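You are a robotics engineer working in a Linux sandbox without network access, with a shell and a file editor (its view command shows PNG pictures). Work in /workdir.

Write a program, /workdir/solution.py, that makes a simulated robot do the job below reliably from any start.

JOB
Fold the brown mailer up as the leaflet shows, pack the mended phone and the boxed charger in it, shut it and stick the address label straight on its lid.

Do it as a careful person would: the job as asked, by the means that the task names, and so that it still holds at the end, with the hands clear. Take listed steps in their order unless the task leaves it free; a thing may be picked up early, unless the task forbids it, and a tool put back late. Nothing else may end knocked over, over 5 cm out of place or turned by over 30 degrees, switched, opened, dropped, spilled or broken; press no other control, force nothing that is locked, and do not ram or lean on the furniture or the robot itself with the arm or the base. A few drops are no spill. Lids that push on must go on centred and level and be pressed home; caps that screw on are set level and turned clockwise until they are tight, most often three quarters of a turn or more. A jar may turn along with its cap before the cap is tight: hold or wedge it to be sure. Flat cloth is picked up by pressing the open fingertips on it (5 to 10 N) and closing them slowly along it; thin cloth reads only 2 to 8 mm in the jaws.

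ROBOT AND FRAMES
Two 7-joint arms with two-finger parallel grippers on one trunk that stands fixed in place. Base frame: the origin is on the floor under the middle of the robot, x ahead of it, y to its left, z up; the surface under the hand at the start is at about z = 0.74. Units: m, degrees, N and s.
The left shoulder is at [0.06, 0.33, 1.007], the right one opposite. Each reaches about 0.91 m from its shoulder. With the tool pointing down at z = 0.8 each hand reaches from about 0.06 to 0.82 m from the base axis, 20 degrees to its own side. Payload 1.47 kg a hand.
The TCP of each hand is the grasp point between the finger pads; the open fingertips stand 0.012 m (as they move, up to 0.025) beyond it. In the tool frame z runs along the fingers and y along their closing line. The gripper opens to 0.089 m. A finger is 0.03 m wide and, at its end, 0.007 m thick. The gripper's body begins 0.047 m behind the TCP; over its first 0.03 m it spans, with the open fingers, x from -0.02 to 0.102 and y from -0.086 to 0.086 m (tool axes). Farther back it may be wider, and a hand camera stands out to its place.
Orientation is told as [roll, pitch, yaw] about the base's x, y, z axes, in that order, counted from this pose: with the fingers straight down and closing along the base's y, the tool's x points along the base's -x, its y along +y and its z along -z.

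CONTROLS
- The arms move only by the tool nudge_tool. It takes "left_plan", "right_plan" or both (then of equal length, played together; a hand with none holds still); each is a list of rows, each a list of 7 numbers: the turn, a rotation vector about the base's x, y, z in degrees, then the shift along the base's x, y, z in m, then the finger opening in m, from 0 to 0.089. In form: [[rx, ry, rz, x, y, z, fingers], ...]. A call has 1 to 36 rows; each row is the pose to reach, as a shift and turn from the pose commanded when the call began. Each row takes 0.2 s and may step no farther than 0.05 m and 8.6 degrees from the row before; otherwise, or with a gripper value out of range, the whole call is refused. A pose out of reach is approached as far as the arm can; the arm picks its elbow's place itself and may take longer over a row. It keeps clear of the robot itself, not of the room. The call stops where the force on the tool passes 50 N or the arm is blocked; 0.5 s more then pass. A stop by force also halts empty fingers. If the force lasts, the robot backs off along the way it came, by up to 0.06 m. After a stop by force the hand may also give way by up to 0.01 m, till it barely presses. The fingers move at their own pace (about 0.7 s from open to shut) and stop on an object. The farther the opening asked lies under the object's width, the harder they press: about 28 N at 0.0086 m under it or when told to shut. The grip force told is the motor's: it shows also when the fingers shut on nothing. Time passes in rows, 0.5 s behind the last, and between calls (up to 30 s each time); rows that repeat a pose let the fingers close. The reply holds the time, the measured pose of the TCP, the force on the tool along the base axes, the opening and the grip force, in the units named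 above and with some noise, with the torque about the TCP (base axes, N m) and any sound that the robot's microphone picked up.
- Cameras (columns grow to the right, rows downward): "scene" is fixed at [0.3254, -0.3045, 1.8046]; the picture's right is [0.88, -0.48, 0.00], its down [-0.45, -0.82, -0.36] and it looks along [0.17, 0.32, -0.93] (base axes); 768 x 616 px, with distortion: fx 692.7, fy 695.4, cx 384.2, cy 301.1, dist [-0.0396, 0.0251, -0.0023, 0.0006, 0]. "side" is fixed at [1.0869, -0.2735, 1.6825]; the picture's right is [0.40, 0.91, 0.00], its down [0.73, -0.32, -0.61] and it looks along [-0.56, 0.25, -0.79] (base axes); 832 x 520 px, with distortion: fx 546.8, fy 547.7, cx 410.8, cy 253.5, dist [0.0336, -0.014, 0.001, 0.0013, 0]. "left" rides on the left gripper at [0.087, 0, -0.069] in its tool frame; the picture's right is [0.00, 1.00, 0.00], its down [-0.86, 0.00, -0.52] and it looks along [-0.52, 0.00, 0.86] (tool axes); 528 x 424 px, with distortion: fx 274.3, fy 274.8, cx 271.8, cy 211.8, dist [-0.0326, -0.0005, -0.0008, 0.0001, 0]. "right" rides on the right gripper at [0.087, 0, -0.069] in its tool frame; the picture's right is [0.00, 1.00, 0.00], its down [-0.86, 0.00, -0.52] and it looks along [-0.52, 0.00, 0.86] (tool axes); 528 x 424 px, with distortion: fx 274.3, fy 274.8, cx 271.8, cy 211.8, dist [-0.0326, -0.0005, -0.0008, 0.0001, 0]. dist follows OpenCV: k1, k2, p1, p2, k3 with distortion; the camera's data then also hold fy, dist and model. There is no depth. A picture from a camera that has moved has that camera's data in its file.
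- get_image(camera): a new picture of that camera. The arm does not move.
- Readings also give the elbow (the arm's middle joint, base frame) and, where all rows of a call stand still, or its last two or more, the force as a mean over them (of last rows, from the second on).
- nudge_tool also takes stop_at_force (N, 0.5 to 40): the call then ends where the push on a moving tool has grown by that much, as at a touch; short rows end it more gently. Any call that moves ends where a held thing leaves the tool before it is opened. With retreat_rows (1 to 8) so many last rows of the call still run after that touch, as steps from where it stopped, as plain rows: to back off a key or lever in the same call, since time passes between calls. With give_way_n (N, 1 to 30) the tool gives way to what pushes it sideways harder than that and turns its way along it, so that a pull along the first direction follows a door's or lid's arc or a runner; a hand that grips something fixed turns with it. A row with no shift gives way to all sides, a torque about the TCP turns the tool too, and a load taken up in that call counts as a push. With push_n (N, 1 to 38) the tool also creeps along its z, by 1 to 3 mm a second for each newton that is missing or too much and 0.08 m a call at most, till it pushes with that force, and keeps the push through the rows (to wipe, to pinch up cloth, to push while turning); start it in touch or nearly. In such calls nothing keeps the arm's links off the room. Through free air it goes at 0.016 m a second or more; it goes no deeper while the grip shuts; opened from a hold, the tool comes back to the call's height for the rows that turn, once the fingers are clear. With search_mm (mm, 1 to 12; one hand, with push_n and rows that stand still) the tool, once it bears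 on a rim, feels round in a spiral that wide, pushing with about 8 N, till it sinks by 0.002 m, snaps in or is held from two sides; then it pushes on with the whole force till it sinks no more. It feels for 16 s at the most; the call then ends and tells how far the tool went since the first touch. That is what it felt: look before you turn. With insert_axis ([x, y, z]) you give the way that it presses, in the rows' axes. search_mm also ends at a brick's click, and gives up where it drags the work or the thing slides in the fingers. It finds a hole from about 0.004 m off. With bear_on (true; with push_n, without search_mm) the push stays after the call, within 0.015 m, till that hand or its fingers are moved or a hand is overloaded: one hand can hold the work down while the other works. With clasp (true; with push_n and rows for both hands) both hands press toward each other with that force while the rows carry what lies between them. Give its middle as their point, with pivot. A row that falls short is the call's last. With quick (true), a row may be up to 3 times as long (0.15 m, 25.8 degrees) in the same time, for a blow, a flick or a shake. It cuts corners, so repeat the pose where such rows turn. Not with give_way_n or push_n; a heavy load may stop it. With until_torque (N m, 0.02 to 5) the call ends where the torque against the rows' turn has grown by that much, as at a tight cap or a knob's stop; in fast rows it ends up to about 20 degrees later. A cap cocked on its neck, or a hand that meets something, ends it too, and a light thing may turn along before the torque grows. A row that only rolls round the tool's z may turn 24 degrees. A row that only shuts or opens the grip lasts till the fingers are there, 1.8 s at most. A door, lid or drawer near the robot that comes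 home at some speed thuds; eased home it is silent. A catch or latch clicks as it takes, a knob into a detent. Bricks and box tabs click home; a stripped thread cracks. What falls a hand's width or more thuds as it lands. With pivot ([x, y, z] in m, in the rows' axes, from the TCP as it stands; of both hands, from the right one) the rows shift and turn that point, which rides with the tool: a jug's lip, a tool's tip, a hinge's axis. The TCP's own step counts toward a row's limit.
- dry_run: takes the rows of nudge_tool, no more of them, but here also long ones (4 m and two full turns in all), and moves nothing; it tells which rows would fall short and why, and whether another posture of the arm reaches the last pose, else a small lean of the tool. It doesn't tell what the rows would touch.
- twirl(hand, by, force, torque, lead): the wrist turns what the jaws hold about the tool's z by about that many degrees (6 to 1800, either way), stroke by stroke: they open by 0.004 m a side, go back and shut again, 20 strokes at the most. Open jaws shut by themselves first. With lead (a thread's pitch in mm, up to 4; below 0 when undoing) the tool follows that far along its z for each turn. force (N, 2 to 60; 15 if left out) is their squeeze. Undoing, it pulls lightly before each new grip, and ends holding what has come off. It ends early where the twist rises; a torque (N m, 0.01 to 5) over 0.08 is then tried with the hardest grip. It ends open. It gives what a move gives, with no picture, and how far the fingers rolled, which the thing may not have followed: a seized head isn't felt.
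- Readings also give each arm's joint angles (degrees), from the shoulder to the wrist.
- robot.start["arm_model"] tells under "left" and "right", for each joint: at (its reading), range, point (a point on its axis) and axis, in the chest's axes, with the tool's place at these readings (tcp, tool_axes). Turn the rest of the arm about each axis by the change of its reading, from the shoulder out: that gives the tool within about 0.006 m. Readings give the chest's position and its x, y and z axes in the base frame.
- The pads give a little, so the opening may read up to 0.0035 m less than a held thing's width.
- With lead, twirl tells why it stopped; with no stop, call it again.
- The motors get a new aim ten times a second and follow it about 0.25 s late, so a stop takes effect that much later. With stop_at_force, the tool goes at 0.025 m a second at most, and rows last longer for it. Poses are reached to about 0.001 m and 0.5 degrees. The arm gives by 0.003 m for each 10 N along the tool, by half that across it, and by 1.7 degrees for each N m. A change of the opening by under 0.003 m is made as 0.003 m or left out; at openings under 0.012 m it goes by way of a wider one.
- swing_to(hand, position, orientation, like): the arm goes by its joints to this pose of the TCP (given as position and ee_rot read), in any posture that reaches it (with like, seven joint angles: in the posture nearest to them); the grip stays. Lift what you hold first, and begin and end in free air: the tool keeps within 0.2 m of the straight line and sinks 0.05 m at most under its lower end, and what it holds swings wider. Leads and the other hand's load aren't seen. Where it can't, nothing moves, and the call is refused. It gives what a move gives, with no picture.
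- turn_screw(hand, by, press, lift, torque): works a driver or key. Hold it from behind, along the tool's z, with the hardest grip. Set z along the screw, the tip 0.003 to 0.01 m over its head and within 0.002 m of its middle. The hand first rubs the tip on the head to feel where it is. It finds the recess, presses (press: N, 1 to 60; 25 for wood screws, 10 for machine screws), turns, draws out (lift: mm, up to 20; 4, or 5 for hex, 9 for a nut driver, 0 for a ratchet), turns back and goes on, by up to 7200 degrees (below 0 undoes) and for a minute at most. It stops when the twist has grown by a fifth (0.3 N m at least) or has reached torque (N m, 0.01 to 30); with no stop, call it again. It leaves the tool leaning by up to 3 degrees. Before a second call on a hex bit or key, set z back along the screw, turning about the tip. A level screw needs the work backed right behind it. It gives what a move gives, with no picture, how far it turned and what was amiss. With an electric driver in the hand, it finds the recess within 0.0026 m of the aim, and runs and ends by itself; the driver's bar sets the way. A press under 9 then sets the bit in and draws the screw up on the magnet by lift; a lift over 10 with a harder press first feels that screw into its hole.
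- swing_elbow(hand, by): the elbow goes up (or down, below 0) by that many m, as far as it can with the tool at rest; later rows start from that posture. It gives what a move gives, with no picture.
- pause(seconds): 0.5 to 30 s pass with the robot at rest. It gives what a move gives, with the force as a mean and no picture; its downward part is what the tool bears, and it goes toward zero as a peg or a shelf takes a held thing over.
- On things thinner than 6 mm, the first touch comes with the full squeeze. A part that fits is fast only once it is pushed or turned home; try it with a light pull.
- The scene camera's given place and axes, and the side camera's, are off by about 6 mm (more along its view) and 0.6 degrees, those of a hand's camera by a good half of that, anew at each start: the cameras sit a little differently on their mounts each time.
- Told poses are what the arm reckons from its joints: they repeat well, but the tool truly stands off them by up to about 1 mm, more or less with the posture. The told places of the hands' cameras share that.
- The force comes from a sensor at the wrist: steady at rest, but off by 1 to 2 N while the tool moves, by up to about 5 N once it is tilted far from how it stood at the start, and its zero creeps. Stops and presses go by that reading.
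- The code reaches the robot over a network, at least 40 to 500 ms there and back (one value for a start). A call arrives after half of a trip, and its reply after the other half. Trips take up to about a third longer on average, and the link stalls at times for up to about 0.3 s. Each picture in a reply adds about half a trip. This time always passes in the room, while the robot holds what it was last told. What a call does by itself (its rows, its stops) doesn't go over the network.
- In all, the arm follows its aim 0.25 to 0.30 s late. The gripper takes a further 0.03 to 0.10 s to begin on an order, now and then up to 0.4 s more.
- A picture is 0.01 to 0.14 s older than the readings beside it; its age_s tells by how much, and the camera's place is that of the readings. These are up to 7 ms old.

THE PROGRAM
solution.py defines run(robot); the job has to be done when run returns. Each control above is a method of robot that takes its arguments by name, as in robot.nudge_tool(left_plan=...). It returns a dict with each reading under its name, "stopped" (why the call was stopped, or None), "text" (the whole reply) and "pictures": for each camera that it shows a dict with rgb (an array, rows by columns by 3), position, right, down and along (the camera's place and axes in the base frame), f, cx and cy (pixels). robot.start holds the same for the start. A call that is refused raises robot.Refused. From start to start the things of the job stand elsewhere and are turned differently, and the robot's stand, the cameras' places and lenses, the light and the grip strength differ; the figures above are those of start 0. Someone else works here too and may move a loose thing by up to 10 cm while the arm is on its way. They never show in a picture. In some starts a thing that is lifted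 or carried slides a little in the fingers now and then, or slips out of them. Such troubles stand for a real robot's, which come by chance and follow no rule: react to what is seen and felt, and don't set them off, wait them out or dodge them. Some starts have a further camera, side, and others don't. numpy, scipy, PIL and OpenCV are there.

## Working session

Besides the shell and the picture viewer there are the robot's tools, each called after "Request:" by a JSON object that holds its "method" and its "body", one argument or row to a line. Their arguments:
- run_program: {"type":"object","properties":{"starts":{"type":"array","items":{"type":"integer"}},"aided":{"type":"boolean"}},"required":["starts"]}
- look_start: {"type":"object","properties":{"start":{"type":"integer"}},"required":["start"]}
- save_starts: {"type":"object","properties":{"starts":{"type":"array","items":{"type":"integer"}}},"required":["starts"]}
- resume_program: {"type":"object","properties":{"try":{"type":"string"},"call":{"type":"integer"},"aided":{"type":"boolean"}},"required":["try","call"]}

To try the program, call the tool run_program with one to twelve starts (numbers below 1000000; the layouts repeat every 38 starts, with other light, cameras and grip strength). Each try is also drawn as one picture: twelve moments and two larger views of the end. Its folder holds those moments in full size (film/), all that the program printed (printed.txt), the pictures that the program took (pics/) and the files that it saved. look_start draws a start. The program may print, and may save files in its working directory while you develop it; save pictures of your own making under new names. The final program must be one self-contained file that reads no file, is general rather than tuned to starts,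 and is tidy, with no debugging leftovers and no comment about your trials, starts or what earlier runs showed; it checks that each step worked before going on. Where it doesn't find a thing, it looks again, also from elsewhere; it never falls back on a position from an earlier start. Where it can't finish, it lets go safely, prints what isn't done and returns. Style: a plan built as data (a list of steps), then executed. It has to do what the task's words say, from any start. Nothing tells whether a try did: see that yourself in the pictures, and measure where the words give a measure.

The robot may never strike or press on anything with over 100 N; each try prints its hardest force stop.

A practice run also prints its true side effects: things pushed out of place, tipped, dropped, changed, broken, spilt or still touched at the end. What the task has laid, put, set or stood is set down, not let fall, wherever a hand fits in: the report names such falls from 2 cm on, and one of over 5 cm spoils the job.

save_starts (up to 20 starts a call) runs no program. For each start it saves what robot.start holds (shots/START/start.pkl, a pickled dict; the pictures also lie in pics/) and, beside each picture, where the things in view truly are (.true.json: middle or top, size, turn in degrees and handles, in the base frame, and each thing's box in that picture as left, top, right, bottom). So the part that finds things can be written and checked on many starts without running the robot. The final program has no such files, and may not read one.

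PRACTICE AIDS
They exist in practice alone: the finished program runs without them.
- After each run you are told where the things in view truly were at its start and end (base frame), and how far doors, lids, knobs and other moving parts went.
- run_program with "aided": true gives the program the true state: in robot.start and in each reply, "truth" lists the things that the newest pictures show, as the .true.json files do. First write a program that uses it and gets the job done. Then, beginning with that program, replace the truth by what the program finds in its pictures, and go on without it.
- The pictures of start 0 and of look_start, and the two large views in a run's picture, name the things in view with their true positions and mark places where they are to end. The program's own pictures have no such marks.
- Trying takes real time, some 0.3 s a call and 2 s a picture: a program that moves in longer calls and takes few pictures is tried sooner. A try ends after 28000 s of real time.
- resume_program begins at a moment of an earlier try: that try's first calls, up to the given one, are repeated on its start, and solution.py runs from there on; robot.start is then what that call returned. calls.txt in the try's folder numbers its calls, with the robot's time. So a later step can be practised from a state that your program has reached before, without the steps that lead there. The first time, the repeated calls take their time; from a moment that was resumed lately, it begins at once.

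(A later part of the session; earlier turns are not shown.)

```bash
cd /workdir; sed -n 470,900p src/c_steps.py
```

```text
    arms.travel(hand, entering(215, 150, 40, 0))
    arms.go(hand, entering(235, 100, 40, 0), entering(228, 32, 40, 0))
    arms.go(hand, *itertools.starmap(entering, ((208, 35, 40, 0), (196, 56, 42, 0), (174, 82, 48, 10), (152, 99, 54, 25),
                                                (128, 106, 60, 45), (104, 96, 60, 45), (78, 86, 60, 45))), step=12, dwell=1)
    arms.go(hand, *itertools.starmap(straddling, ((60, 30, 45), (90, 30, 45), (105, 30, 41), (120, 30, 39), (135, 31, 38),
                                                  (146, 30, 38))), step=6, turn=6, dwell=1)
    job.note('first push')
    # Squeezing the free end toward the outer wall moves the bend from the top crease into the inner one.
    arms.go(hand, on_outer_wall(2, 42, 45), on_outer_wall(8, 50, 80), on_outer_wall(20, 55, 80), step=10)
    arms.go(hand, on_outer_wall(20, 55, 68), gripped(on_outer_wall(20, 55, 63), 52), step=3, dwell=3)
    job.note('squeezed')
    arms.go(hand, gripped(on_outer_wall(20, 48, 63), 57), gripped(on_outer_wall(20, 30, 62), 56),
            gripped(on_outer_wall(20, 16, 58), 52), step=6, dwell=1)
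    job.note('dragged')
    arms.go(hand, on_outer_wall(20, 24, 60), on_outer_wall(20, 26, 80), step=5, dwell=1)
    arms.go(hand, on_outer_wall(20, 52, 82), straddling(68, 75, 50), straddling(45, 66, 48), straddling(45, 45, 46), step=12, dwell=1)
    arms.go(hand, straddling(75, 44, 45), straddling(100, 41, 43), step=8, dwell=1)
    arms.go(hand, straddling(120, 37, 40), straddling(135, 33, 38), straddling(146, 30, 38), step=6, turn=6, dwell=1)
    job.note('second push')
    # The inner finger leads the tab over the slot while the open hand's knuckle presses on the ridge.
    arms.go(hand, inside(37, 77, 0, 30, 180, 22), inside(37, 77, 0, 55, 185, 20), inside(34, 77), inside(22, 78, -3),
            inside(18, 87, -7), inside(15, 94, -8), step=7, turn=4, dwell=2)
    for depth in (-2, -7, -11, -14, -17):
        arms.go(hand, inside(depth, 95, -8), step=3, dwell=1)
        job.note('lock')
        if arms.clicks > clicks:
            job.locked.add(hand)
        if arms.force(hand)[2] > (27 if hand in job.locked else 41):
            break
    arms.go(hand, inside(4, 88, -4), inside(20, 78), step=6)
    arms.settle(hand, inside(40, 76), inside(90, 76), inside(160, 120), beside(box, hand, 200, 89), step=25)
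    if hand not in job.locked:
        raise Trouble('the tab has not clicked into its slot')


def fold_wing(job, hand):
    """Sweep one wing of the lid forward and pinch it flat on the lid; it springs back to square."""
    arms = job.arms
    job.hold()
    wait(job, hand, 270, 30)
    job.hold(FRONT_WALL, -hand)
    box, lid = job.box, 55 - 7 * job.setbacks

    def at(u, v, z, opening=0, point=(0, 0, 0)):
        return box.pose(hand, (u, v, z), 270, (0, 52), opening, point)

    def sweeping(angle, radius=42, behind=9):
        u = lid - radius * sind(angle) + 2 * cosd(angle) + 6.5 * (angle < 90)
        opening = max(lid + behind - u, 0)
        return at(u, 82 + radius * cosd(angle) + 2 * sind(angle), 121, opening, (-15, -opening / 2, 0))

    arms.go(hand, at(20, 175, 175), at(75, 170, 150), at(75, 123, 121, point=(-15, 0, 0)), dwell=1)
    arms.go(hand, *map(sweeping, range(0, 81, 20)), step=10, dwell=1)
    job.note('wing 80')
    arms.go(hand, sweeping(100), sweeping(120, 39), step=10, dwell=1)
    job.note('wing 120')
    arms.go(hand, sweeping(135, 36, 6), sweeping(150, 34, 4), at(lid - 1.5, 52, 121, point=(-15, 0, 0)), step=8, dwell=4)
    job.note('wing pinched')
    if not 4.5 < arms.opening(hand) < 16:
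        raise Trouble('the wing is not between the fingers')
    arms.go(hand, sweeping(150, 33, 5), sweeping(130, 34), sweeping(105, 40), sweeping(80, 45), at(25, 150, 160, 50), step=14)
    arms.go(hand, box.pose(hand, (0, 170, 200), 270, (0, 20), 40))


def on_lid(lid, radius, gap=0):
    """The (u, z) of a point of the lid at this angle (0: upright, 90: shut), or this far off its outer face."""
    return np.array([52 - radius * sind(lid) + gap * cosd(lid), 62.5 + radius * cosd(lid) + gap * sind(lid)])


def fold_tuck(job):
    """Pinch the tuck flap and bend it, while the lid is swung back out of the way of the packing."""
    arms = job.arms
    job.hold(FRONT_WALL, LEFT)
    box, start = job.box, (job.sight.folds['lid'], job.sight.folds['tuck flap'])

    def at(lid, tuck, opening=0):
        u, z = on_lid(lid, 100) + (1.2, 0) + 18 * np.array([-sind(lid + tuck), cosd(lid + tuck)])
        return box.pose(RIGHT, (u, 45, z), 270, (-lid - tuck, 0), opening)

    def between(first, last, count):
        return [at(*angles) for angles in np.linspace(first, last, count + 1)[1:]]

    arms.travel(RIGHT, box.pose(RIGHT, (20, 170, 250), 270, (0, 20), 40))
    arms.go(RIGHT, at_height(at(*start, 40), 240), at(*start, 40), dwell=1)
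    arms.go(RIGHT, at(*start), dwell=4)
    if not 1.2 < arms.opening(RIGHT) < 6:
        raise Trouble('the tuck flap is not between the fingers')
    arms.go(RIGHT, *between(start, (-50, 50), 5), *between((-50, 50), (-95, 112), 5), step=12, dwell=1)
    arms.go(RIGHT, *between((-95, 112), (-50, 60), 4), step=15)
    arms.go(RIGHT, at(-50, 60, 30), dwell=2)
    arms.go(RIGHT, shifted(arms.pose[RIGHT], (-10, 0, 60)), box.pose(RIGHT, (20, 200, 220), 270, opening=30))


# ---------------------------------------------------------------- packing

def grasp_for(place):
    """The right hand's yaw for closing across a thing, and the lean along the thing that brings a far one in reach."""
    yaw = (place.yaw - 70) % 180 + 70
    outward = np.array([place.x, place.y]) - RIGHT_SHOULDER
    lack = np.degrees(max(0, np.linalg.norm(outward) - 690) / 270)
    share = outward @ (cosd(yaw), sind(yaw)) / np.linalg.norm(outward)
    return yaw, -np.clip(lack * share / max(share ** 2, 0.1), -18, 18)


def set_down(arms, hand, lowest, opening):
    """Lower what the hand holds until it is borne, and open the fingers."""
    arms.go(hand, at_height(arms.pose[hand], lowest), step=4, loaded=True, stop_at_force=3)
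    arms.go(hand, raised(arms.pose[hand], 1))
    arms.go(hand, gripped(arms.pose[hand], opening), dwell=2)


def over_thing(place, z, opening):
    yaw, lean = grasp_for(place)
    return np.array([place.x, place.y, TABLE + z, yaw, lean * cosd(yaw), lean * sind(yaw), opening])


def by_the_box(job):
    """The right hand, turned as it is, beside the box and clear of the open lid."""
    return np.r_[job.box.place((-25, -200, 150)), job.arms.pose[RIGHT][3:]]


def go_over(job, place, z, opening):
    """Bring the right hand over a place; to and from the box it goes round the open lid."""
    pose = job.arms.pose[RIGHT]
    detour = any(np.linalg.norm(job.box.local(point)[:2]) < 100 for point in (pose[:3], place.origin))
    job.arms.go(RIGHT, at_height(pose, max(130, pose[2] - TABLE)), *[by_the_box(job)] * detour,
                over_thing(place, 130, opening), over_thing(place, z, opening), dwell=1)


def look_for(job, name, opening):
    """Look for a thing from above its last place, then from beside and above the box."""
    box = job.box
    for lookout in job.sight.places[name], Frame(box.x - 25, box.y - 200, 90), Frame(box.x - 20, box.y, 90):
        go_over(job, lookout, 130, opening)
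        place = job.sight.find(name)
        if place:
            return place
    raise Trouble(f'the {name} is not in sight')


def hover_over(job, name, opening):
    """Bring the open fingers just above a thing, following it if it is moved.  Returns its place, or None if it is packed."""
    for _ in range(5):
        aimed = look_for(job, name, opening)
        if job.sight.in_mailer(aimed):
            return None
        go_over(job, aimed, 60, opening)
        place = job.sight.find(name)
        if place and np.hypot(place.x - aimed.x, place.y - aimed.y) < 10:
            return place
    raise Trouble(f'the {name} does not stay in one place')


def lay_in_box(job, name, place):
    """Take a thing from its place and lay it in the middle of the box."""
    arms, sight, width = job.arms, job.sight, THINGS[name].size[1]
    (yaw, lean), foot, floor = grasp_for(place), sight.ground(name, place)[0], sight.ground(name, job.box)[0]
    bite = 5 + 15 * sind(abs(lean))

    def in_box(u, v, z, opening=width - 12):
        frame = Frame(*job.box.place((u, v, 0))[:2], job.box.yaw + (90 if yaw < 180 else 270))
        return gripped(frame.pose(LEFT, (0, 0, z + bite), 0, (lean, 0), width), opening)

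    def carried(*way, step):
        arms.go(RIGHT, *way, step=step, dwell=1, loaded=True)
        if abs(arms.opening(RIGHT) - width) > 5:
            raise Trouble(f'the {name} is not between the fingers')

    arms.go(RIGHT, over_thing(place, 45, width + 22), over_thing(place, foot + bite, width + 22), step=15, dwell=1)
    arms.go(RIGHT, gripped(over_thing(place, foot + bite, width), width - 12), dwell=3)
    carried(at_height(arms.pose[RIGHT], 36 + bite), step=15)
    carried(in_box(-25, -180, 36), step=25)
    job.see()
    carried(in_box(-20, -175, 80), in_box(-20, 0, 80), in_box(0, 0, 72), in_box(0, 0, floor + 16), step=20)
    set_down(arms, RIGHT, floor + bite - 5, width + 8)
    arms.go(RIGHT, raised(arms.pose[RIGHT], 20), in_box(-10, 0, 115, width + 8), step=25, dwell=1)
    sight.places[name] = Frame(job.box.x, job.box.y, job.box.yaw + 90)
    if not sight.in_mailer(job.find(name)):
        raise Trouble(f'the {name} is not in the box')


def pack(job, name):
    """Pack a thing, unless it already lies in the box."""
    job.hold()
    job.arms.go(LEFT, job.box.pose(LEFT, (-20, 230, 170), 270, opening=89))
    place = hover_over(job, name, THINGS[name].size[1] + 26)
    if place:
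        lay_in_box(job, name, place)
    job.arms.go(RIGHT, by_the_box(job))


# ---------------------------------------------------------------- shutting

def shut_lid(job):
    """Fork lid and tuck flap, fold the flap under, lead it in behind the front wall and press the lid home."""
    arms = job.arms
    job.hold()
    arms.travel(RIGHT, job.box.pose(RIGHT, (-25, 200, 170), 270, opening=44))
    box = job.see()
    if job.sight.folds['lid'] > -30:
        raise Trouble('the lid does not lean back far enough to be forked')

    def fork(lid, tuck, lean=0, opening=None):
        """The front finger lies on the tuck flap, the rear one on the lid or at this opening from the front one."""
        flap = lid + tuck
        normal, across = np.array([cosd(flap), sind(flap)]), np.array([cosd(lean), -sind(lean)])
        clear = 1.5 + max(0, 6.5 * across @ normal, 12.5 * across @ normal - 9 * sind(flap + lean))
        front = on_lid(lid, 100) + 37 * np.array([-sind(flap), cosd(flap)]) + clear * normal
        if opening is None:
            outer = np.array([cosd(lid), sind(lid)])
            opening = (on_lid(lid, 0, 1.5) - front) @ outer / (across @ outer)
        u, z = front + across * opening / 2
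        return box.pose(RIGHT, (u, -25, z), 270, (lean, np.interp(lid, (-40, -3), (25, 0))), opening)

    def leading(front, lid, radius=56):
        rear = on_lid(lid, radius, 1.5)
        gap, (u, z) = rear - front, (rear + front) / 2
        return box.pose(RIGHT, (u, -25, z), 270, (-np.degrees(np.arctan2(gap[1], gap[0])), 0), np.hypot(*gap))

    def backstop(u, v, z):
        return box.pose(LEFT, (u, v, z), 180, (0, 50), point=(-15, 0, 0))

    start = fork(-49, 56, 0, 44)
    arms.move({RIGHT: [box.pose(RIGHT, (110, 190, 200), 270, (0, 25), 44), box.pose(RIGHT, (175, 150, 170), 270, (0, 25), 44),
                       shifted(start, 15 * box.axes[:, 0]), start],
               LEFT: [box.pose(LEFT, (0, 200, 170), 200, (0, 20)), backstop(70, 180, 135)]})
    arms.go(RIGHT, *[fork(lid, tuck, 0, 44) for lid, tuck in ((-40, 57), (-30, 61), (-15, 70), (-5, 82), (-2, 100), (0, 118))],
            step=14, dwell=1)
    arms.go(RIGHT, fork(10, 118, 0, 44))
    arms.go(LEFT, backstop(70, 117, 85), backstop(64, 40, 28), backstop(54, 40, 28), dwell=1)
    arms.go(RIGHT, fork(12, 118, 0, 41), fork(15, 120), fork(22, 120), fork(30, 120), step=10, dwell=1)
    arms.go(RIGHT, fork(40, 120, -2), fork(46, 120, -7), fork(52, 119, -11), step=8, dwell=1)
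    arms.go(RIGHT, fork(57, 118, -15), leading((-40, 74), 66), leading((-43, 70), 75), step=5, turn=4, dwell=1)
    arms.go(RIGHT, leading((-54, 69), 82), leading((-68, 66), 88, 60), step=5, turn=4, dwell=1)
    pressed = raised(arms.pose[RIGHT], -12)
    arms.go(RIGHT, pressed, pressed, raised(pressed, 14), step=3)
    arms.move({RIGHT: [raised(pressed, 40), box.pose(RIGHT, (0, 170, 170), 270, opening=70)],
               LEFT: [backstop(66, 40, 28), backstop(70, 170, 135)]}, step=20, dwell=1)


# ---------------------------------------------------------------- labelling

def pinching(frame, swivel, pitch, u, z, opening=0):
    """The left hand at the near edge of a label in this frame, with the foremost corner of its lower pad at (u, z).

    The hand swivels in the plane of its pads, which leaves the label's bend as it is.
    """
    pose = frame.pose(LEFT, (0, 0, 0), 270, (pitch - 90, 0), opening)
    normal = attitude(pose)[:, 1] * np.sign(attitude(pose)[2, 1])
    axes = rot(normal, swivel) @ attitude(pose)
    bite = frame.place((u, 18 - 8 * np.sign(swivel) + 0.45 * max(swivel, 0), z)) + min(abs(swivel), 30) / 8 * attitude(pose)[:, 2]
    return pose_like(pose, bite + 15 * np.sign(swivel) * axes[:, 0] + normal * opening / 2, axes)


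def label_grasp(job, label):
    """The plainest swivel and pitch that reach the label and the lid, and the arm's posture at both."""
    arms, wall = job.arms, max(420, label.y + 110)
    for swivel, pitch in sorted(itertools.product((0, 10, -10, 20, -20, 30), (40, 50, 60)), key=lambda s: abs(s[0]) + 1.5 * s[1]):
        picks = arms.safe_postures(LEFT, [pinching(label, swivel, pitch, *at) for at in ((-45, 160), (-50, 62), (-14, 62))], wall)
        lays = picks and arms.safe_postures(LEFT, [pinching(job.box, swivel, 40, *at) for at in ((-10, 160), (-11, 69), (-60, 95))], wall)
        pairs = [(pick, lay) for pick in picks for lay in lays if arms.lowest(LEFT, pick, lay) > 125]
        if pairs:
            return swivel, pitch, *min(pairs, key=lambda pair: np.abs(pair[0] - pair[1]).max())
    raise Trouble('the label cannot be reached')


def on_lid_top(box, u, v, z, lean=0):
    """The shut right hand over the shut lid."""
    return box.pose(RIGHT, (u, v, z), 270, (lean, 0), point=(0, 6.5 * (lean > 0), 0))


def look_for_label(job):
    """Look for the label from beside its feeder, then from beside the box and from between the two."""
    offered, box = job.sight.on_feeder(), job.box
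    for x, y in (offered.x - 45, offered.y - 80), (box.x - 20, box.y + 130), (offered.x, (offered.y + box.y) / 2 + 50):
        job.arms.travel(LEFT, ROOM.pose(LEFT, (max(x, 400), y, 195)))
        label = job.sight.find('label')
        if label:
            return label
    raise Trouble('the label is not in sight')


def peel_label(job, label):
    """Pinch the label's free edge and peel it off its feeder.  Returns the swivel, and the posture for laying it."""
    arms = job.arms
    for _ in range(3):
        swivel, pitch, pick, lay = label_grasp(job, label)
        job.note(f'style {swivel} {pitch} {pick.round()} {lay.round()}')
        arms.swing(LEFT, pinching(label, swivel, pitch, -45, 160), pick)
        aimed, label = label, job.find('label')
        if label.distance(aimed) < 20:
            break
    at = partial(pinching, label, swivel, pitch)
    arms.go(LEFT, at(-50, 62, 30), at(-14, 62, 30), step=15, dwell=1)
    arms.go(LEFT, at(-14, 72, 24), at(-14, 80, 14), step=4, dwell=1)
    arms.go(LEFT, at(-14, 80), dwell=4)
    arms.go(LEFT, at(-22, 92), at(-40, 118), step=5)
    arms.go(LEFT, at(-45, 160), step=15, dwell=1)
    if job.sight.find('label'):
        raise Trouble('the label is still on its feeder')
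    return swivel, lay


def lay_label(job):
    """Lay the label on the middle of the lid, and hold its far edge down while the fingers leave it."""
    arms = job.arms
    arms.travel(RIGHT, on_lid_top(job.box, 60, 190, 170, 20))
    if not job.label_hold:
        wait(job, LEFT, 180)
        label = look_for_label(job)
        if job.sight.in_mailer(label):
            return
        job.label_hold = peel_label(job, label)
    swivel, lay = job.label_hold
    arms.swing(LEFT, pinching(job.box, swivel, 40, -10, 160), lay)
    box, job.label_hold = job.see(), None
    at, pressing = partial(pinching, box, swivel, 40), partial(on_lid_top, box)
    arms.go(LEFT, at(-4, 92), step=10, dwell=1)
    job.note('near')
    arms.go(LEFT, at(-4, 86), at(-8, 78), at(-11.5, 69), step=3, dwell=1)
    arms.go(RIGHT, pressing(30, 22, 105, 30), pressing(17, 22, 72, 30), dwell=1)
    arms.go(RIGHT, pressing(17, 22, 56, 30), step=3, dwell=1)
    job.note('pressed')
    arms.go(LEFT, at(-11.5, 69, 14), dwell=2)
    arms.go(LEFT, at(-30, 70, 14), step=4)
    arms.go(LEFT, at(-60, 95, 14), at(-40, 165, 14), step=15)
    job.note('withdrawn')
    arms.go(RIGHT, pressing(17, 22, 75, 30), step=10)
    arms.go(RIGHT, pressing(60, 150, 130, 20), beside(box, RIGHT, 270))
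    wait(job, LEFT, 180)
    if not job.sight.in_mailer(job.find('label')):
        raise Trouble('the label is not on the lid')


def press_label(job):
    """Press the label down all over, and see that it lies straight."""
    arms, label = job.arms, job.sight.places['label']
    arms.go(RIGHT, on_lid_top(label, 15, 30, 80))
    for u, v in itertools.product((15, 0, -15), (30, 0, -30)):
        arms.go(RIGHT, *[on_lid_top(label, u, v, z) for z in (72, 65, 58, 58, 72)], step=7)
    arms.go(RIGHT, on_lid_top(label, 0, 0, 100), on_lid_top(job.box, 0, 150, 150), dwell=1)
    box, label = job.see(), job.find('label')
    print(f'The label lies {np.linalg.norm(box.local(label.origin)):.0f} mm off the middle of the lid'
          f' and {abs(label.yaw - box.yaw):.1f} degrees askew.')


# ---------------------------------------------------------------- the plan

def survey(job):
    """Look at the flat blank from several sides, which also trues up the cameras, and find the other things."""
    arms, views = job.arms, []
    elsewhere = job.setbacks * np.array([-15, 30, 20])
    for at, yaw, cameras in (((430, 230, 230), 180, CAMERAS), ((630, 320, 250), 180, CAMERAS),
                             ((520, 170, 200), 75, CAMERAS[1:]), ((540, 190, 220), 270, CAMERAS)):
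        poses = {hand: ROOM.pose(hand, at + elsewhere, yaw, opening=89) for hand in SIDE}
        for hand in SIDE if not views else ():
            arms.swing(hand, poses[hand])
        arms.move({hand: [pose] for hand, pose in poses.items()}, dwell=1)
        views += job.sight.pictures(cameras)
    job.sight.survey(views)


# folds: the angles that creases are to have after the step; slack: by how much they may fall short.
Step = namedtuple('Step', 'name action arguments folds slack', defaults=((), {}, 18))


def pair(part, angle):
    return {sided(hand, part): angle for hand in SIDE}


def side_steps(hand):
    side = SIDE[hand]
    return [Step(f'fold the {side} front ear in', fold_ear, (hand, -1), {f'{side} front ear': 85, 'front wall': 71}),
            Step(f'fold the {side} back ear in', fold_ear, (hand, 1), {f'{side} back ear': 78, 'back wall': 71}),
            Step(f'raise the {side} side', raise_side, (hand,), {f'{side} outer wall': 38})]


def double_wall(hand):
    return {'front wall': 88, 'back wall': 86, sided(hand, 'front ear'): 89, sided(hand, 'back ear'): 87,
            sided(hand, 'outer wall'): 89, sided(hand, 'wall top'): 88, sided(hand, 'inner wall'): 91}


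PLAN = [
    Step('find the things', survey),
    Step('crease the back wall', crease_back_wall, (), {'back wall': 35}, 10),
    Step('stand the back wall up', stand_back_wall, (), {'back wall': 79, **pair('back ear', -10)}),
    Step('stand the front wall up', stand_front_wall, (), {'front wall': 76}),
    *side_steps(RIGHT),
    *side_steps(LEFT),
    Step('stand the long walls upright', square_tray, (), {'back wall': 81}, 8),
    Step('roll the left wall down and lock it', roll_side, (LEFT, FRONT_WALL), double_wall(LEFT)),
    Step('roll the right wall down and lock it', roll_side, (RIGHT, SIDE_WALL), double_wall(RIGHT)),
    Step('set the box where there is room', carry_box),
    Step('fold the left wing', fold_wing, (LEFT,), {'left lid wing': 93}),
    Step('fold the right wing', fold_wing, (RIGHT,), {'right lid wing': 93}),
    Step('fold the tuck flap', fold_tuck, (), {'tuck flap': 55, 'lid': -45}),
    Step('pack the phone', pack, ('phone',)),
    Step('pack the charger', pack, ('charger',)),
    Step('shut the lid', shut_lid, (), {'lid': 91, 'tuck flap': 88}, 10),
    Step('lay the label on the lid', lay_label),
    Step('press the label down', press_label),
]
TRIES = 3


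def attempt(job, step):
    """Do a step once and check it.  Returns what is amiss, or None."""
    try:
        step.action(job, *step.arguments)
        if step.folds:
            job.see(step.folds)
    except (Trouble, job.robot.Refused) as trouble:
        let_go(job, step.folds)
        return str(trouble)
    short = [name for name, angle in step.folds.items() if np.sign(angle) * (angle - job.sight.folds[name]) > step.slack]
    return 'not folded far enough: ' + ', '.join(short) if short else None


def run(robot):
    job = Job(robot)
    for index, step in enumerate(PLAN):
        for job.setbacks in range(TRIES):
            amiss = attempt(job, step)
            print(f'{step.name}: {amiss or "done"}')
            if not amiss:
                break
        else:
            let_go(job)
            print('Not done:', '; '.join(rest.name for rest in PLAN[index:]))
            return
```

```bash
cd /workdir; for s in 47 54 60 66 72 57; do echo == $s; cat runs/091_start$s/log.txt | sed -E 's/ (F|B|lfe|rfe|lbe|rbe|lo|lt|li|ro|rt|ri)=[-0-9\/]+//g' | cut -c1-220 | tail -n +4; done; tail -30 solution.py
```

```text
== 47
  4   45s find [trial/look_for_label] s0.48 s0.78 label [430.0, 402.0, -18.0] e(-0.5 -0.1 0.2) true [0.431, 0.402, 0.815] y-108.0 t0 z[0.815, 0.816] 434 51 -26.0 e(83.6 -42.7 27.5)  | l -81 348 195 F0 0 -0 o0.0 | r 54 -1
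      style -10 40 [-44. -31.   0. 165.  67.  54. -23.] [ 64.  16.   0. 130.  86. -38.  53.]  | l -81 348 195 F0 0 -0 o0.0 | r 54 -190 172 F-0 0 -0 o0.0
  5   48s find [trial/peel_label] s0.74 s0.76 label [430.0, 402.0, -18.0] e(-0.8 0.2 0.1) true [0.431, 0.402, 0.815] y-108.0 t0 z[0.815, 0.816] 434 51 -26.0 e(83.1 -43.1 27.5)  | l -88 454 161 F-0 -2 0 o0.0 | r 54 -190 1
  6   60s find [trial/peel_label] s0.45 s0.23 s0.08 label None  true [0.4, 0.412, 0.891] y-108.0 t31 z[0.877, 0.904] 434 51 -26.0 e(83.1 -43.1 27.5)  | l -88 454 161 F0 -2 -0 o0.3 | r 54 -190 172 F0 0 -0 o0.0
   REFUSED swing_to it found no way there; nothing moved
  7   67s note [trial]  near label [0.498, -0.023, 0.82] y-88.0 t42 434 51 -25.5 e(82.8 -43.6 27.0)  | l -5 12 93 F-0 -2 1 o0.3 | r 54 -190 172 F0 0 -0 o0.0
[ 60.1  26.1   2.2 134.   67.9 -41.   73.5]
real 171.4377565383911
== 54
  4   43s find [trial/look_for_label] s0.45 s0.50 label [437.0, 379.0, -4.0] e(-1.8 -2.4 -10.8) true [0.439, 0.382, 0.815] y-83.0 t0 z[0.815, 0.816] 535 82 27.8 e(-89.1 -73.2 -26.3)  | l -82 326 194 F0 0 -0 o0.0 | r 54 -
      style -20 50 [-33. -37.   0. 167.  60.  48.   4.] [ 58.   9.   0. 145.  53. -34.  81.]  | l -82 326 194 F0 0 -0 o0.0 | r 54 -190 173 F-0 -0 0 o0.0
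  5   47s find [trial/peel_label] s0.77 s0.78 label [438.0, 380.0, 7.0] e(-1.4 -1.5 0.1) true [0.439, 0.382, 0.815] y-83.0 t0 z[0.815, 0.816] 535 82 27.8 e(-89.1 -73.2 -26.3)  | l -87 421 162 F3 1 0 o0.0 | r 54 -190 173 
      style 20 60 [ 21. -15.   0. 151. 126. -40. -16.] [ 65.  40.   0.  92. 120. -68.  20.]  | l -87 421 162 F3 1 0 o0.0 | r 54 -190 173 F-0 0 0 o0.0
  6   51s find [trial/peel_label] s0.67 s0.66 label [439.0, 380.0, 6.0] e(-0.6 -1.7 -0.5) true [0.439, 0.382, 0.815] y-83.0 t0 z[0.815, 0.816] 535 82 27.8 e(-89.1 -73.2 -26.3)  | l -91 433 162 F0 1 -2 o0.0 | r 54 -190 17
  7   63s find [trial/peel_label] s0.42 s0.10 s0.17 label None  true [0.4, 0.376, 0.89] y-80.0 t63 z[0.869, 0.912] 535 82 27.8 e(-89.1 -73.2 -26.3)  | l -90 434 162 F1 1 -2 o0.3 | r 54 -190 173 F-0 0 0 o0.0
  8   68s note [trial]  near label [0.495, -0.023, 0.825] y-83.0 t49 535 82 27.8 e(-89.0 -73.1 -26.3)  | l -6 33 94 F2 2 -2 o0.3 | r 54 -190 173 F-0 0 0 o0.0
[ 64.1  47.3   1.   92.5 116.3 -63.8  28.2]
real 174.0742530822754
== 60
  4   45s find [trial/look_for_label] s0.53 s0.50 label [503.0, 255.0, 7.0] e(0.9 -13.0 0.2) true [0.5, 0.268, 0.815] y-83.0 t0 z[0.815, 0.816] 462 -33 -48.0 e(12.3 26.6 49.5)  | l -28 214 195 F0 0 0 o0.0 | r 54 -190 172
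      style 10 40 [ 46.  -4.   0. 159.  88. -45.  50.] [ 65.  31.   0. 105. 114. -57.  27.]  | l -28 214 195 F0 0 0 o0.0 | r 54 -190 172 F1 -1 -0 o0.0
  5   49s find [trial/peel_label] s0.73 s0.76 label [500.0, 268.0, 7.0] e(0.1 0.1 0.1) true [0.5, 0.268, 0.815] y-83.0 t0 z[0.815, 0.816] 462 -33 -48.0 e(12.2 26.7 49.5)  | l -29 303 161 F-0 1 0 o0.0 | r 54 -190 172 F1 -
  6   61s find [trial/peel_label] s0.53 s0.15 s0.04 label None  true [0.469, 0.263, 0.89] y-85.0 t27 z[0.875, 0.904] 462 -33 -48.0 e(12.2 26.7 49.5)  | l -31 316 160 F-0 0 -0 o0.3 | r 54 -190 172 F1 -2 -0 o0.0
  7   67s note [trial]  near label [0.499, -0.024, 0.822] y-90.0 t27 462 -33 -48.2 e(12.1 26.4 49.7)  | l -5 30 93 F-0 1 0 o0.3 | r 54 -190 172 F0 -1 0 o0.0
[ 6.530e+01  3.890e+01  1.000e-01  1.074e+02  1.072e+02 -5.320e+01
  3.880e+01]
real 137.07920908927917
== 66
  4   47s find [trial/look_for_label] s0.49 s0.60 label [515.0, 379.0, 2.0] e(-0.7 -3.4 -3.8) true [0.515, 0.382, 0.815] y-84.0 t0 z[0.815, 0.816] 410 104 -14.0 e(108.8 -104.5 15.5)  | l -11 327 195 F0 0 0 o0.0 | r 53 -1
      style -10 40 [ -8. -25.   0. 161. 109.  15. -23.] [ 64.  16.   0. 130.  86. -38.  53.]  | l -11 327 195 F0 0 0 o0.0 | r 53 -190 172 F0 0 -0 o0.0
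  5   52s find [trial/peel_label] s0.72 s0.77 label [515.0, 383.0, 6.0] e(-0.4 0.9 -0.4) true [0.515, 0.382, 0.815] y-84.0 t0 z[0.815, 0.816] 410 104 -14.0 e(108.8 -104.5 15.5)  | l -12 412 161 F-0 -0 -0 o0.0 | r 53 -190
  6   64s find [trial/peel_label] s0.36 s0.13 s0.19 label None  true [0.482, 0.379, 0.889] y-84.0 t41 z[0.873, 0.905] 410 104 -14.0 e(108.8 -104.5 15.5)  | l -11 414 161 F0 -0 -0 o0.5 | r 53 -190 172 F-0 0 -0 o0.0
   REFUSED swing_to it found no way there; nothing moved
   REFUSED swing_to it found no way there; nothing moved
  7   75s note [trial]  near label [0.498, -0.024, 0.821] y-88.0 t42 410 104 -14.0 e(108.8 -104.4 15.5)  | l -5 11 93 F-0 -0 -0 o0.5 | r 53 -190 172 F-0 1 -0 o0.0
[ 62.4  26.1  -0.2 134.   67.9 -40.1  74.2]
real 186.6372995376587
== 72
  4   45s find [trial/look_for_label] s0.83 s0.73 label [378.0, 245.0, 19.0] e(-1.6 0.4 -0.3) true [0.38, 0.245, 0.815] y-71.0 t0 z[0.815, 0.816] 473 -90 -24.0 e(-11.7 67.3 25.5)  | l -85 192 194 F0 0 0 o0.0 | r 54 -190 
      style 10 40 [ 74.  -3.   0. 160. 121. -60.  55.] [ 65.  31.   0. 105. 114. -57.  27.]  | l -85 192 194 F0 0 0 o0.0 | r 54 -190 172 F0 0 -0 o0.0
  5   50s find [trial/peel_label] s0.67 s0.71 label [379.0, 246.0, 19.0] e(-1.0 1.0 0.1) true [0.38, 0.245, 0.815] y-71.0 t0 z[0.815, 0.816] 473 -90 -24.0 e(-11.7 67.3 25.5)  | l -158 286 161 F0 -0 0 o0.0 | r 53 -190 172
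  6   62s find [trial/peel_label] s0.50 s0.13 s0.10 label None  true [0.349, 0.235, 0.891] y-74.0 t24 z[0.877, 0.904] 473 -90 -24.0 e(-11.7 67.3 25.5)  | l -157 287 161 F0 -0 0 o0.3 | r 53 -190 172 F0 0 -0 o0.0
  7   68s note [trial]  near label [0.498, -0.025, 0.822] y-92.0 t27 473 -90 -24.0 e(-11.2 67.6 25.5)  | l -5 29 93 F0 -0 0 o0.3 | r 53 -190 172 F0 0 -0 o0.0
[ 65.2  38.8   0.3 107.4 107.1 -53.1  38.7]
real 143.2902843952179
== 57
  4   52s find [trial/look_for_label] s0.56 s0.73 label [568.0, 327.0, -11.0] e(1.0 -0.4 1.2) true [0.567, 0.328, 0.815] y-102.0 t0 z[0.815, 0.816] 496 56 3.4 e(-11.0 -79.2 -1.9)  | l 41 271 195 F0 -0 -0 o0.0 | r 53 -190
      style 0 40 [-25.  -3.   0. 159. -56. -33. 116.] [ 65.  24.   0. 117. 104. -47.  36.]  | l 41 271 195 F0 -0 -0 o0.0 | r 53 -190 173 F0 -0 0 o0.0
  5   58s find [trial/peel_label] s0.77 s0.78 label [567.0, 328.0, -12.0] e(0.0 0.5 -0.4) true [0.567, 0.328, 0.815] y-102.0 t0 z[0.815, 0.816] 496 56 3.4 e(-11.0 -79.2 -1.9)  | l 47 377 161 F-0 -0 1 o0.0 | r 54 -190 172
  6   73s find [trial/peel_label] s0.48 s0.16 s0.11 label None  true [0.535, 0.335, 0.889] y-102.0 t41 z[0.873, 0.904] 496 56 3.4 e(-11.0 -79.2 -1.9)  | l 47 379 159 F0 -0 1 o0.5 | r 54 -191 172 F-0 -0 -0 o0.0
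   REFUSED swing_to it found no way there; nothing moved
  7   84s note [trial]  near label [0.498, -0.024, 0.82] y-88.0 t41 496 56 3.5 e(-11.2 -79.1 -2.0)  | l -4 18 91 F0 -0 1 o0.5 | r 54 -190 172 F0 0 0 o0.0
[ 6.530e+01  3.230e+01 -1.000e-01  1.203e+02  9.210e+01 -4.480e+01
  5.300e+01]
real 173.5540099143982
G_STYLES=[]
Job.note=_note
_run=run; _attempt=attempt
def state(job):
    s=job.sight; GR={BASE:'BASE',SIDE_WALL:'SIDE_WALL',FRONT_WALL:'FRONT_WALL'}
    return dict(errors=np.array(s.errors).tolist(),table={k:v.tolist() for k,v in s.table.items()},box=xyz(s.box),edge=float(s.edge),places={k:xyz(v) for k,v in s.places.items()},
        expected={k:float(v) for k,v in s.expected.items()},folds={k:float(v) for k,v in s.folds.items()},holding=job.holding and (GR[job.holding[0]],job.holding[1]),locked=list(job.locked),
        pose={h:job.arms.pose[h].tolist() for h in SIDE},aim={h:[a.tolist() for a in job.arms.aim[h]] for h in SIDE},now={k:v for k,v in job.arms.now.items() if k not in('pictures','truth','arm_model')})
def attempt(job,step):
    if not globals().get('FAKE'):
        job.robot.states.append(dict(step=step.name,call=job.robot.calls,**state(job))); job.robot.save(); log('==',step.name,'@%d'%job.robot.calls)
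    amiss=_attempt(job,step)
    if amiss: log('   AMISS',amiss)
    return amiss
def run(robot):
    t=time.time()
    try: _run(robot if globals().get('FAKE') else Spy(robot))
    except Exception: log(traceback.format_exc()); raise
    log('real',time.time()-t)

def trial(job):
    arms=job.arms; job.sight.box=Frame(490,-24,1.5)
    arms.travel(RIGHT, on_lid_top(job.box, 60, 190, 170, 20))
    wait(job, LEFT, 180)
    swivel,lay=peel_label(job,look_for_label(job))
    arms.swing(LEFT, pinching(job.box, swivel, 40, -10, 160), lay)
    arms.go(LEFT, pinching(job.box, swivel, 40, -4, 92), step=10, dwell=1)
    job.note('near'); log(arms.joints(LEFT))
    arms.go(LEFT, pinching(job.box, swivel, 40, -10, 160), step=10, dwell=1)
PLAN[1:]=[Step('trial',trial)]; TRIES=1
```

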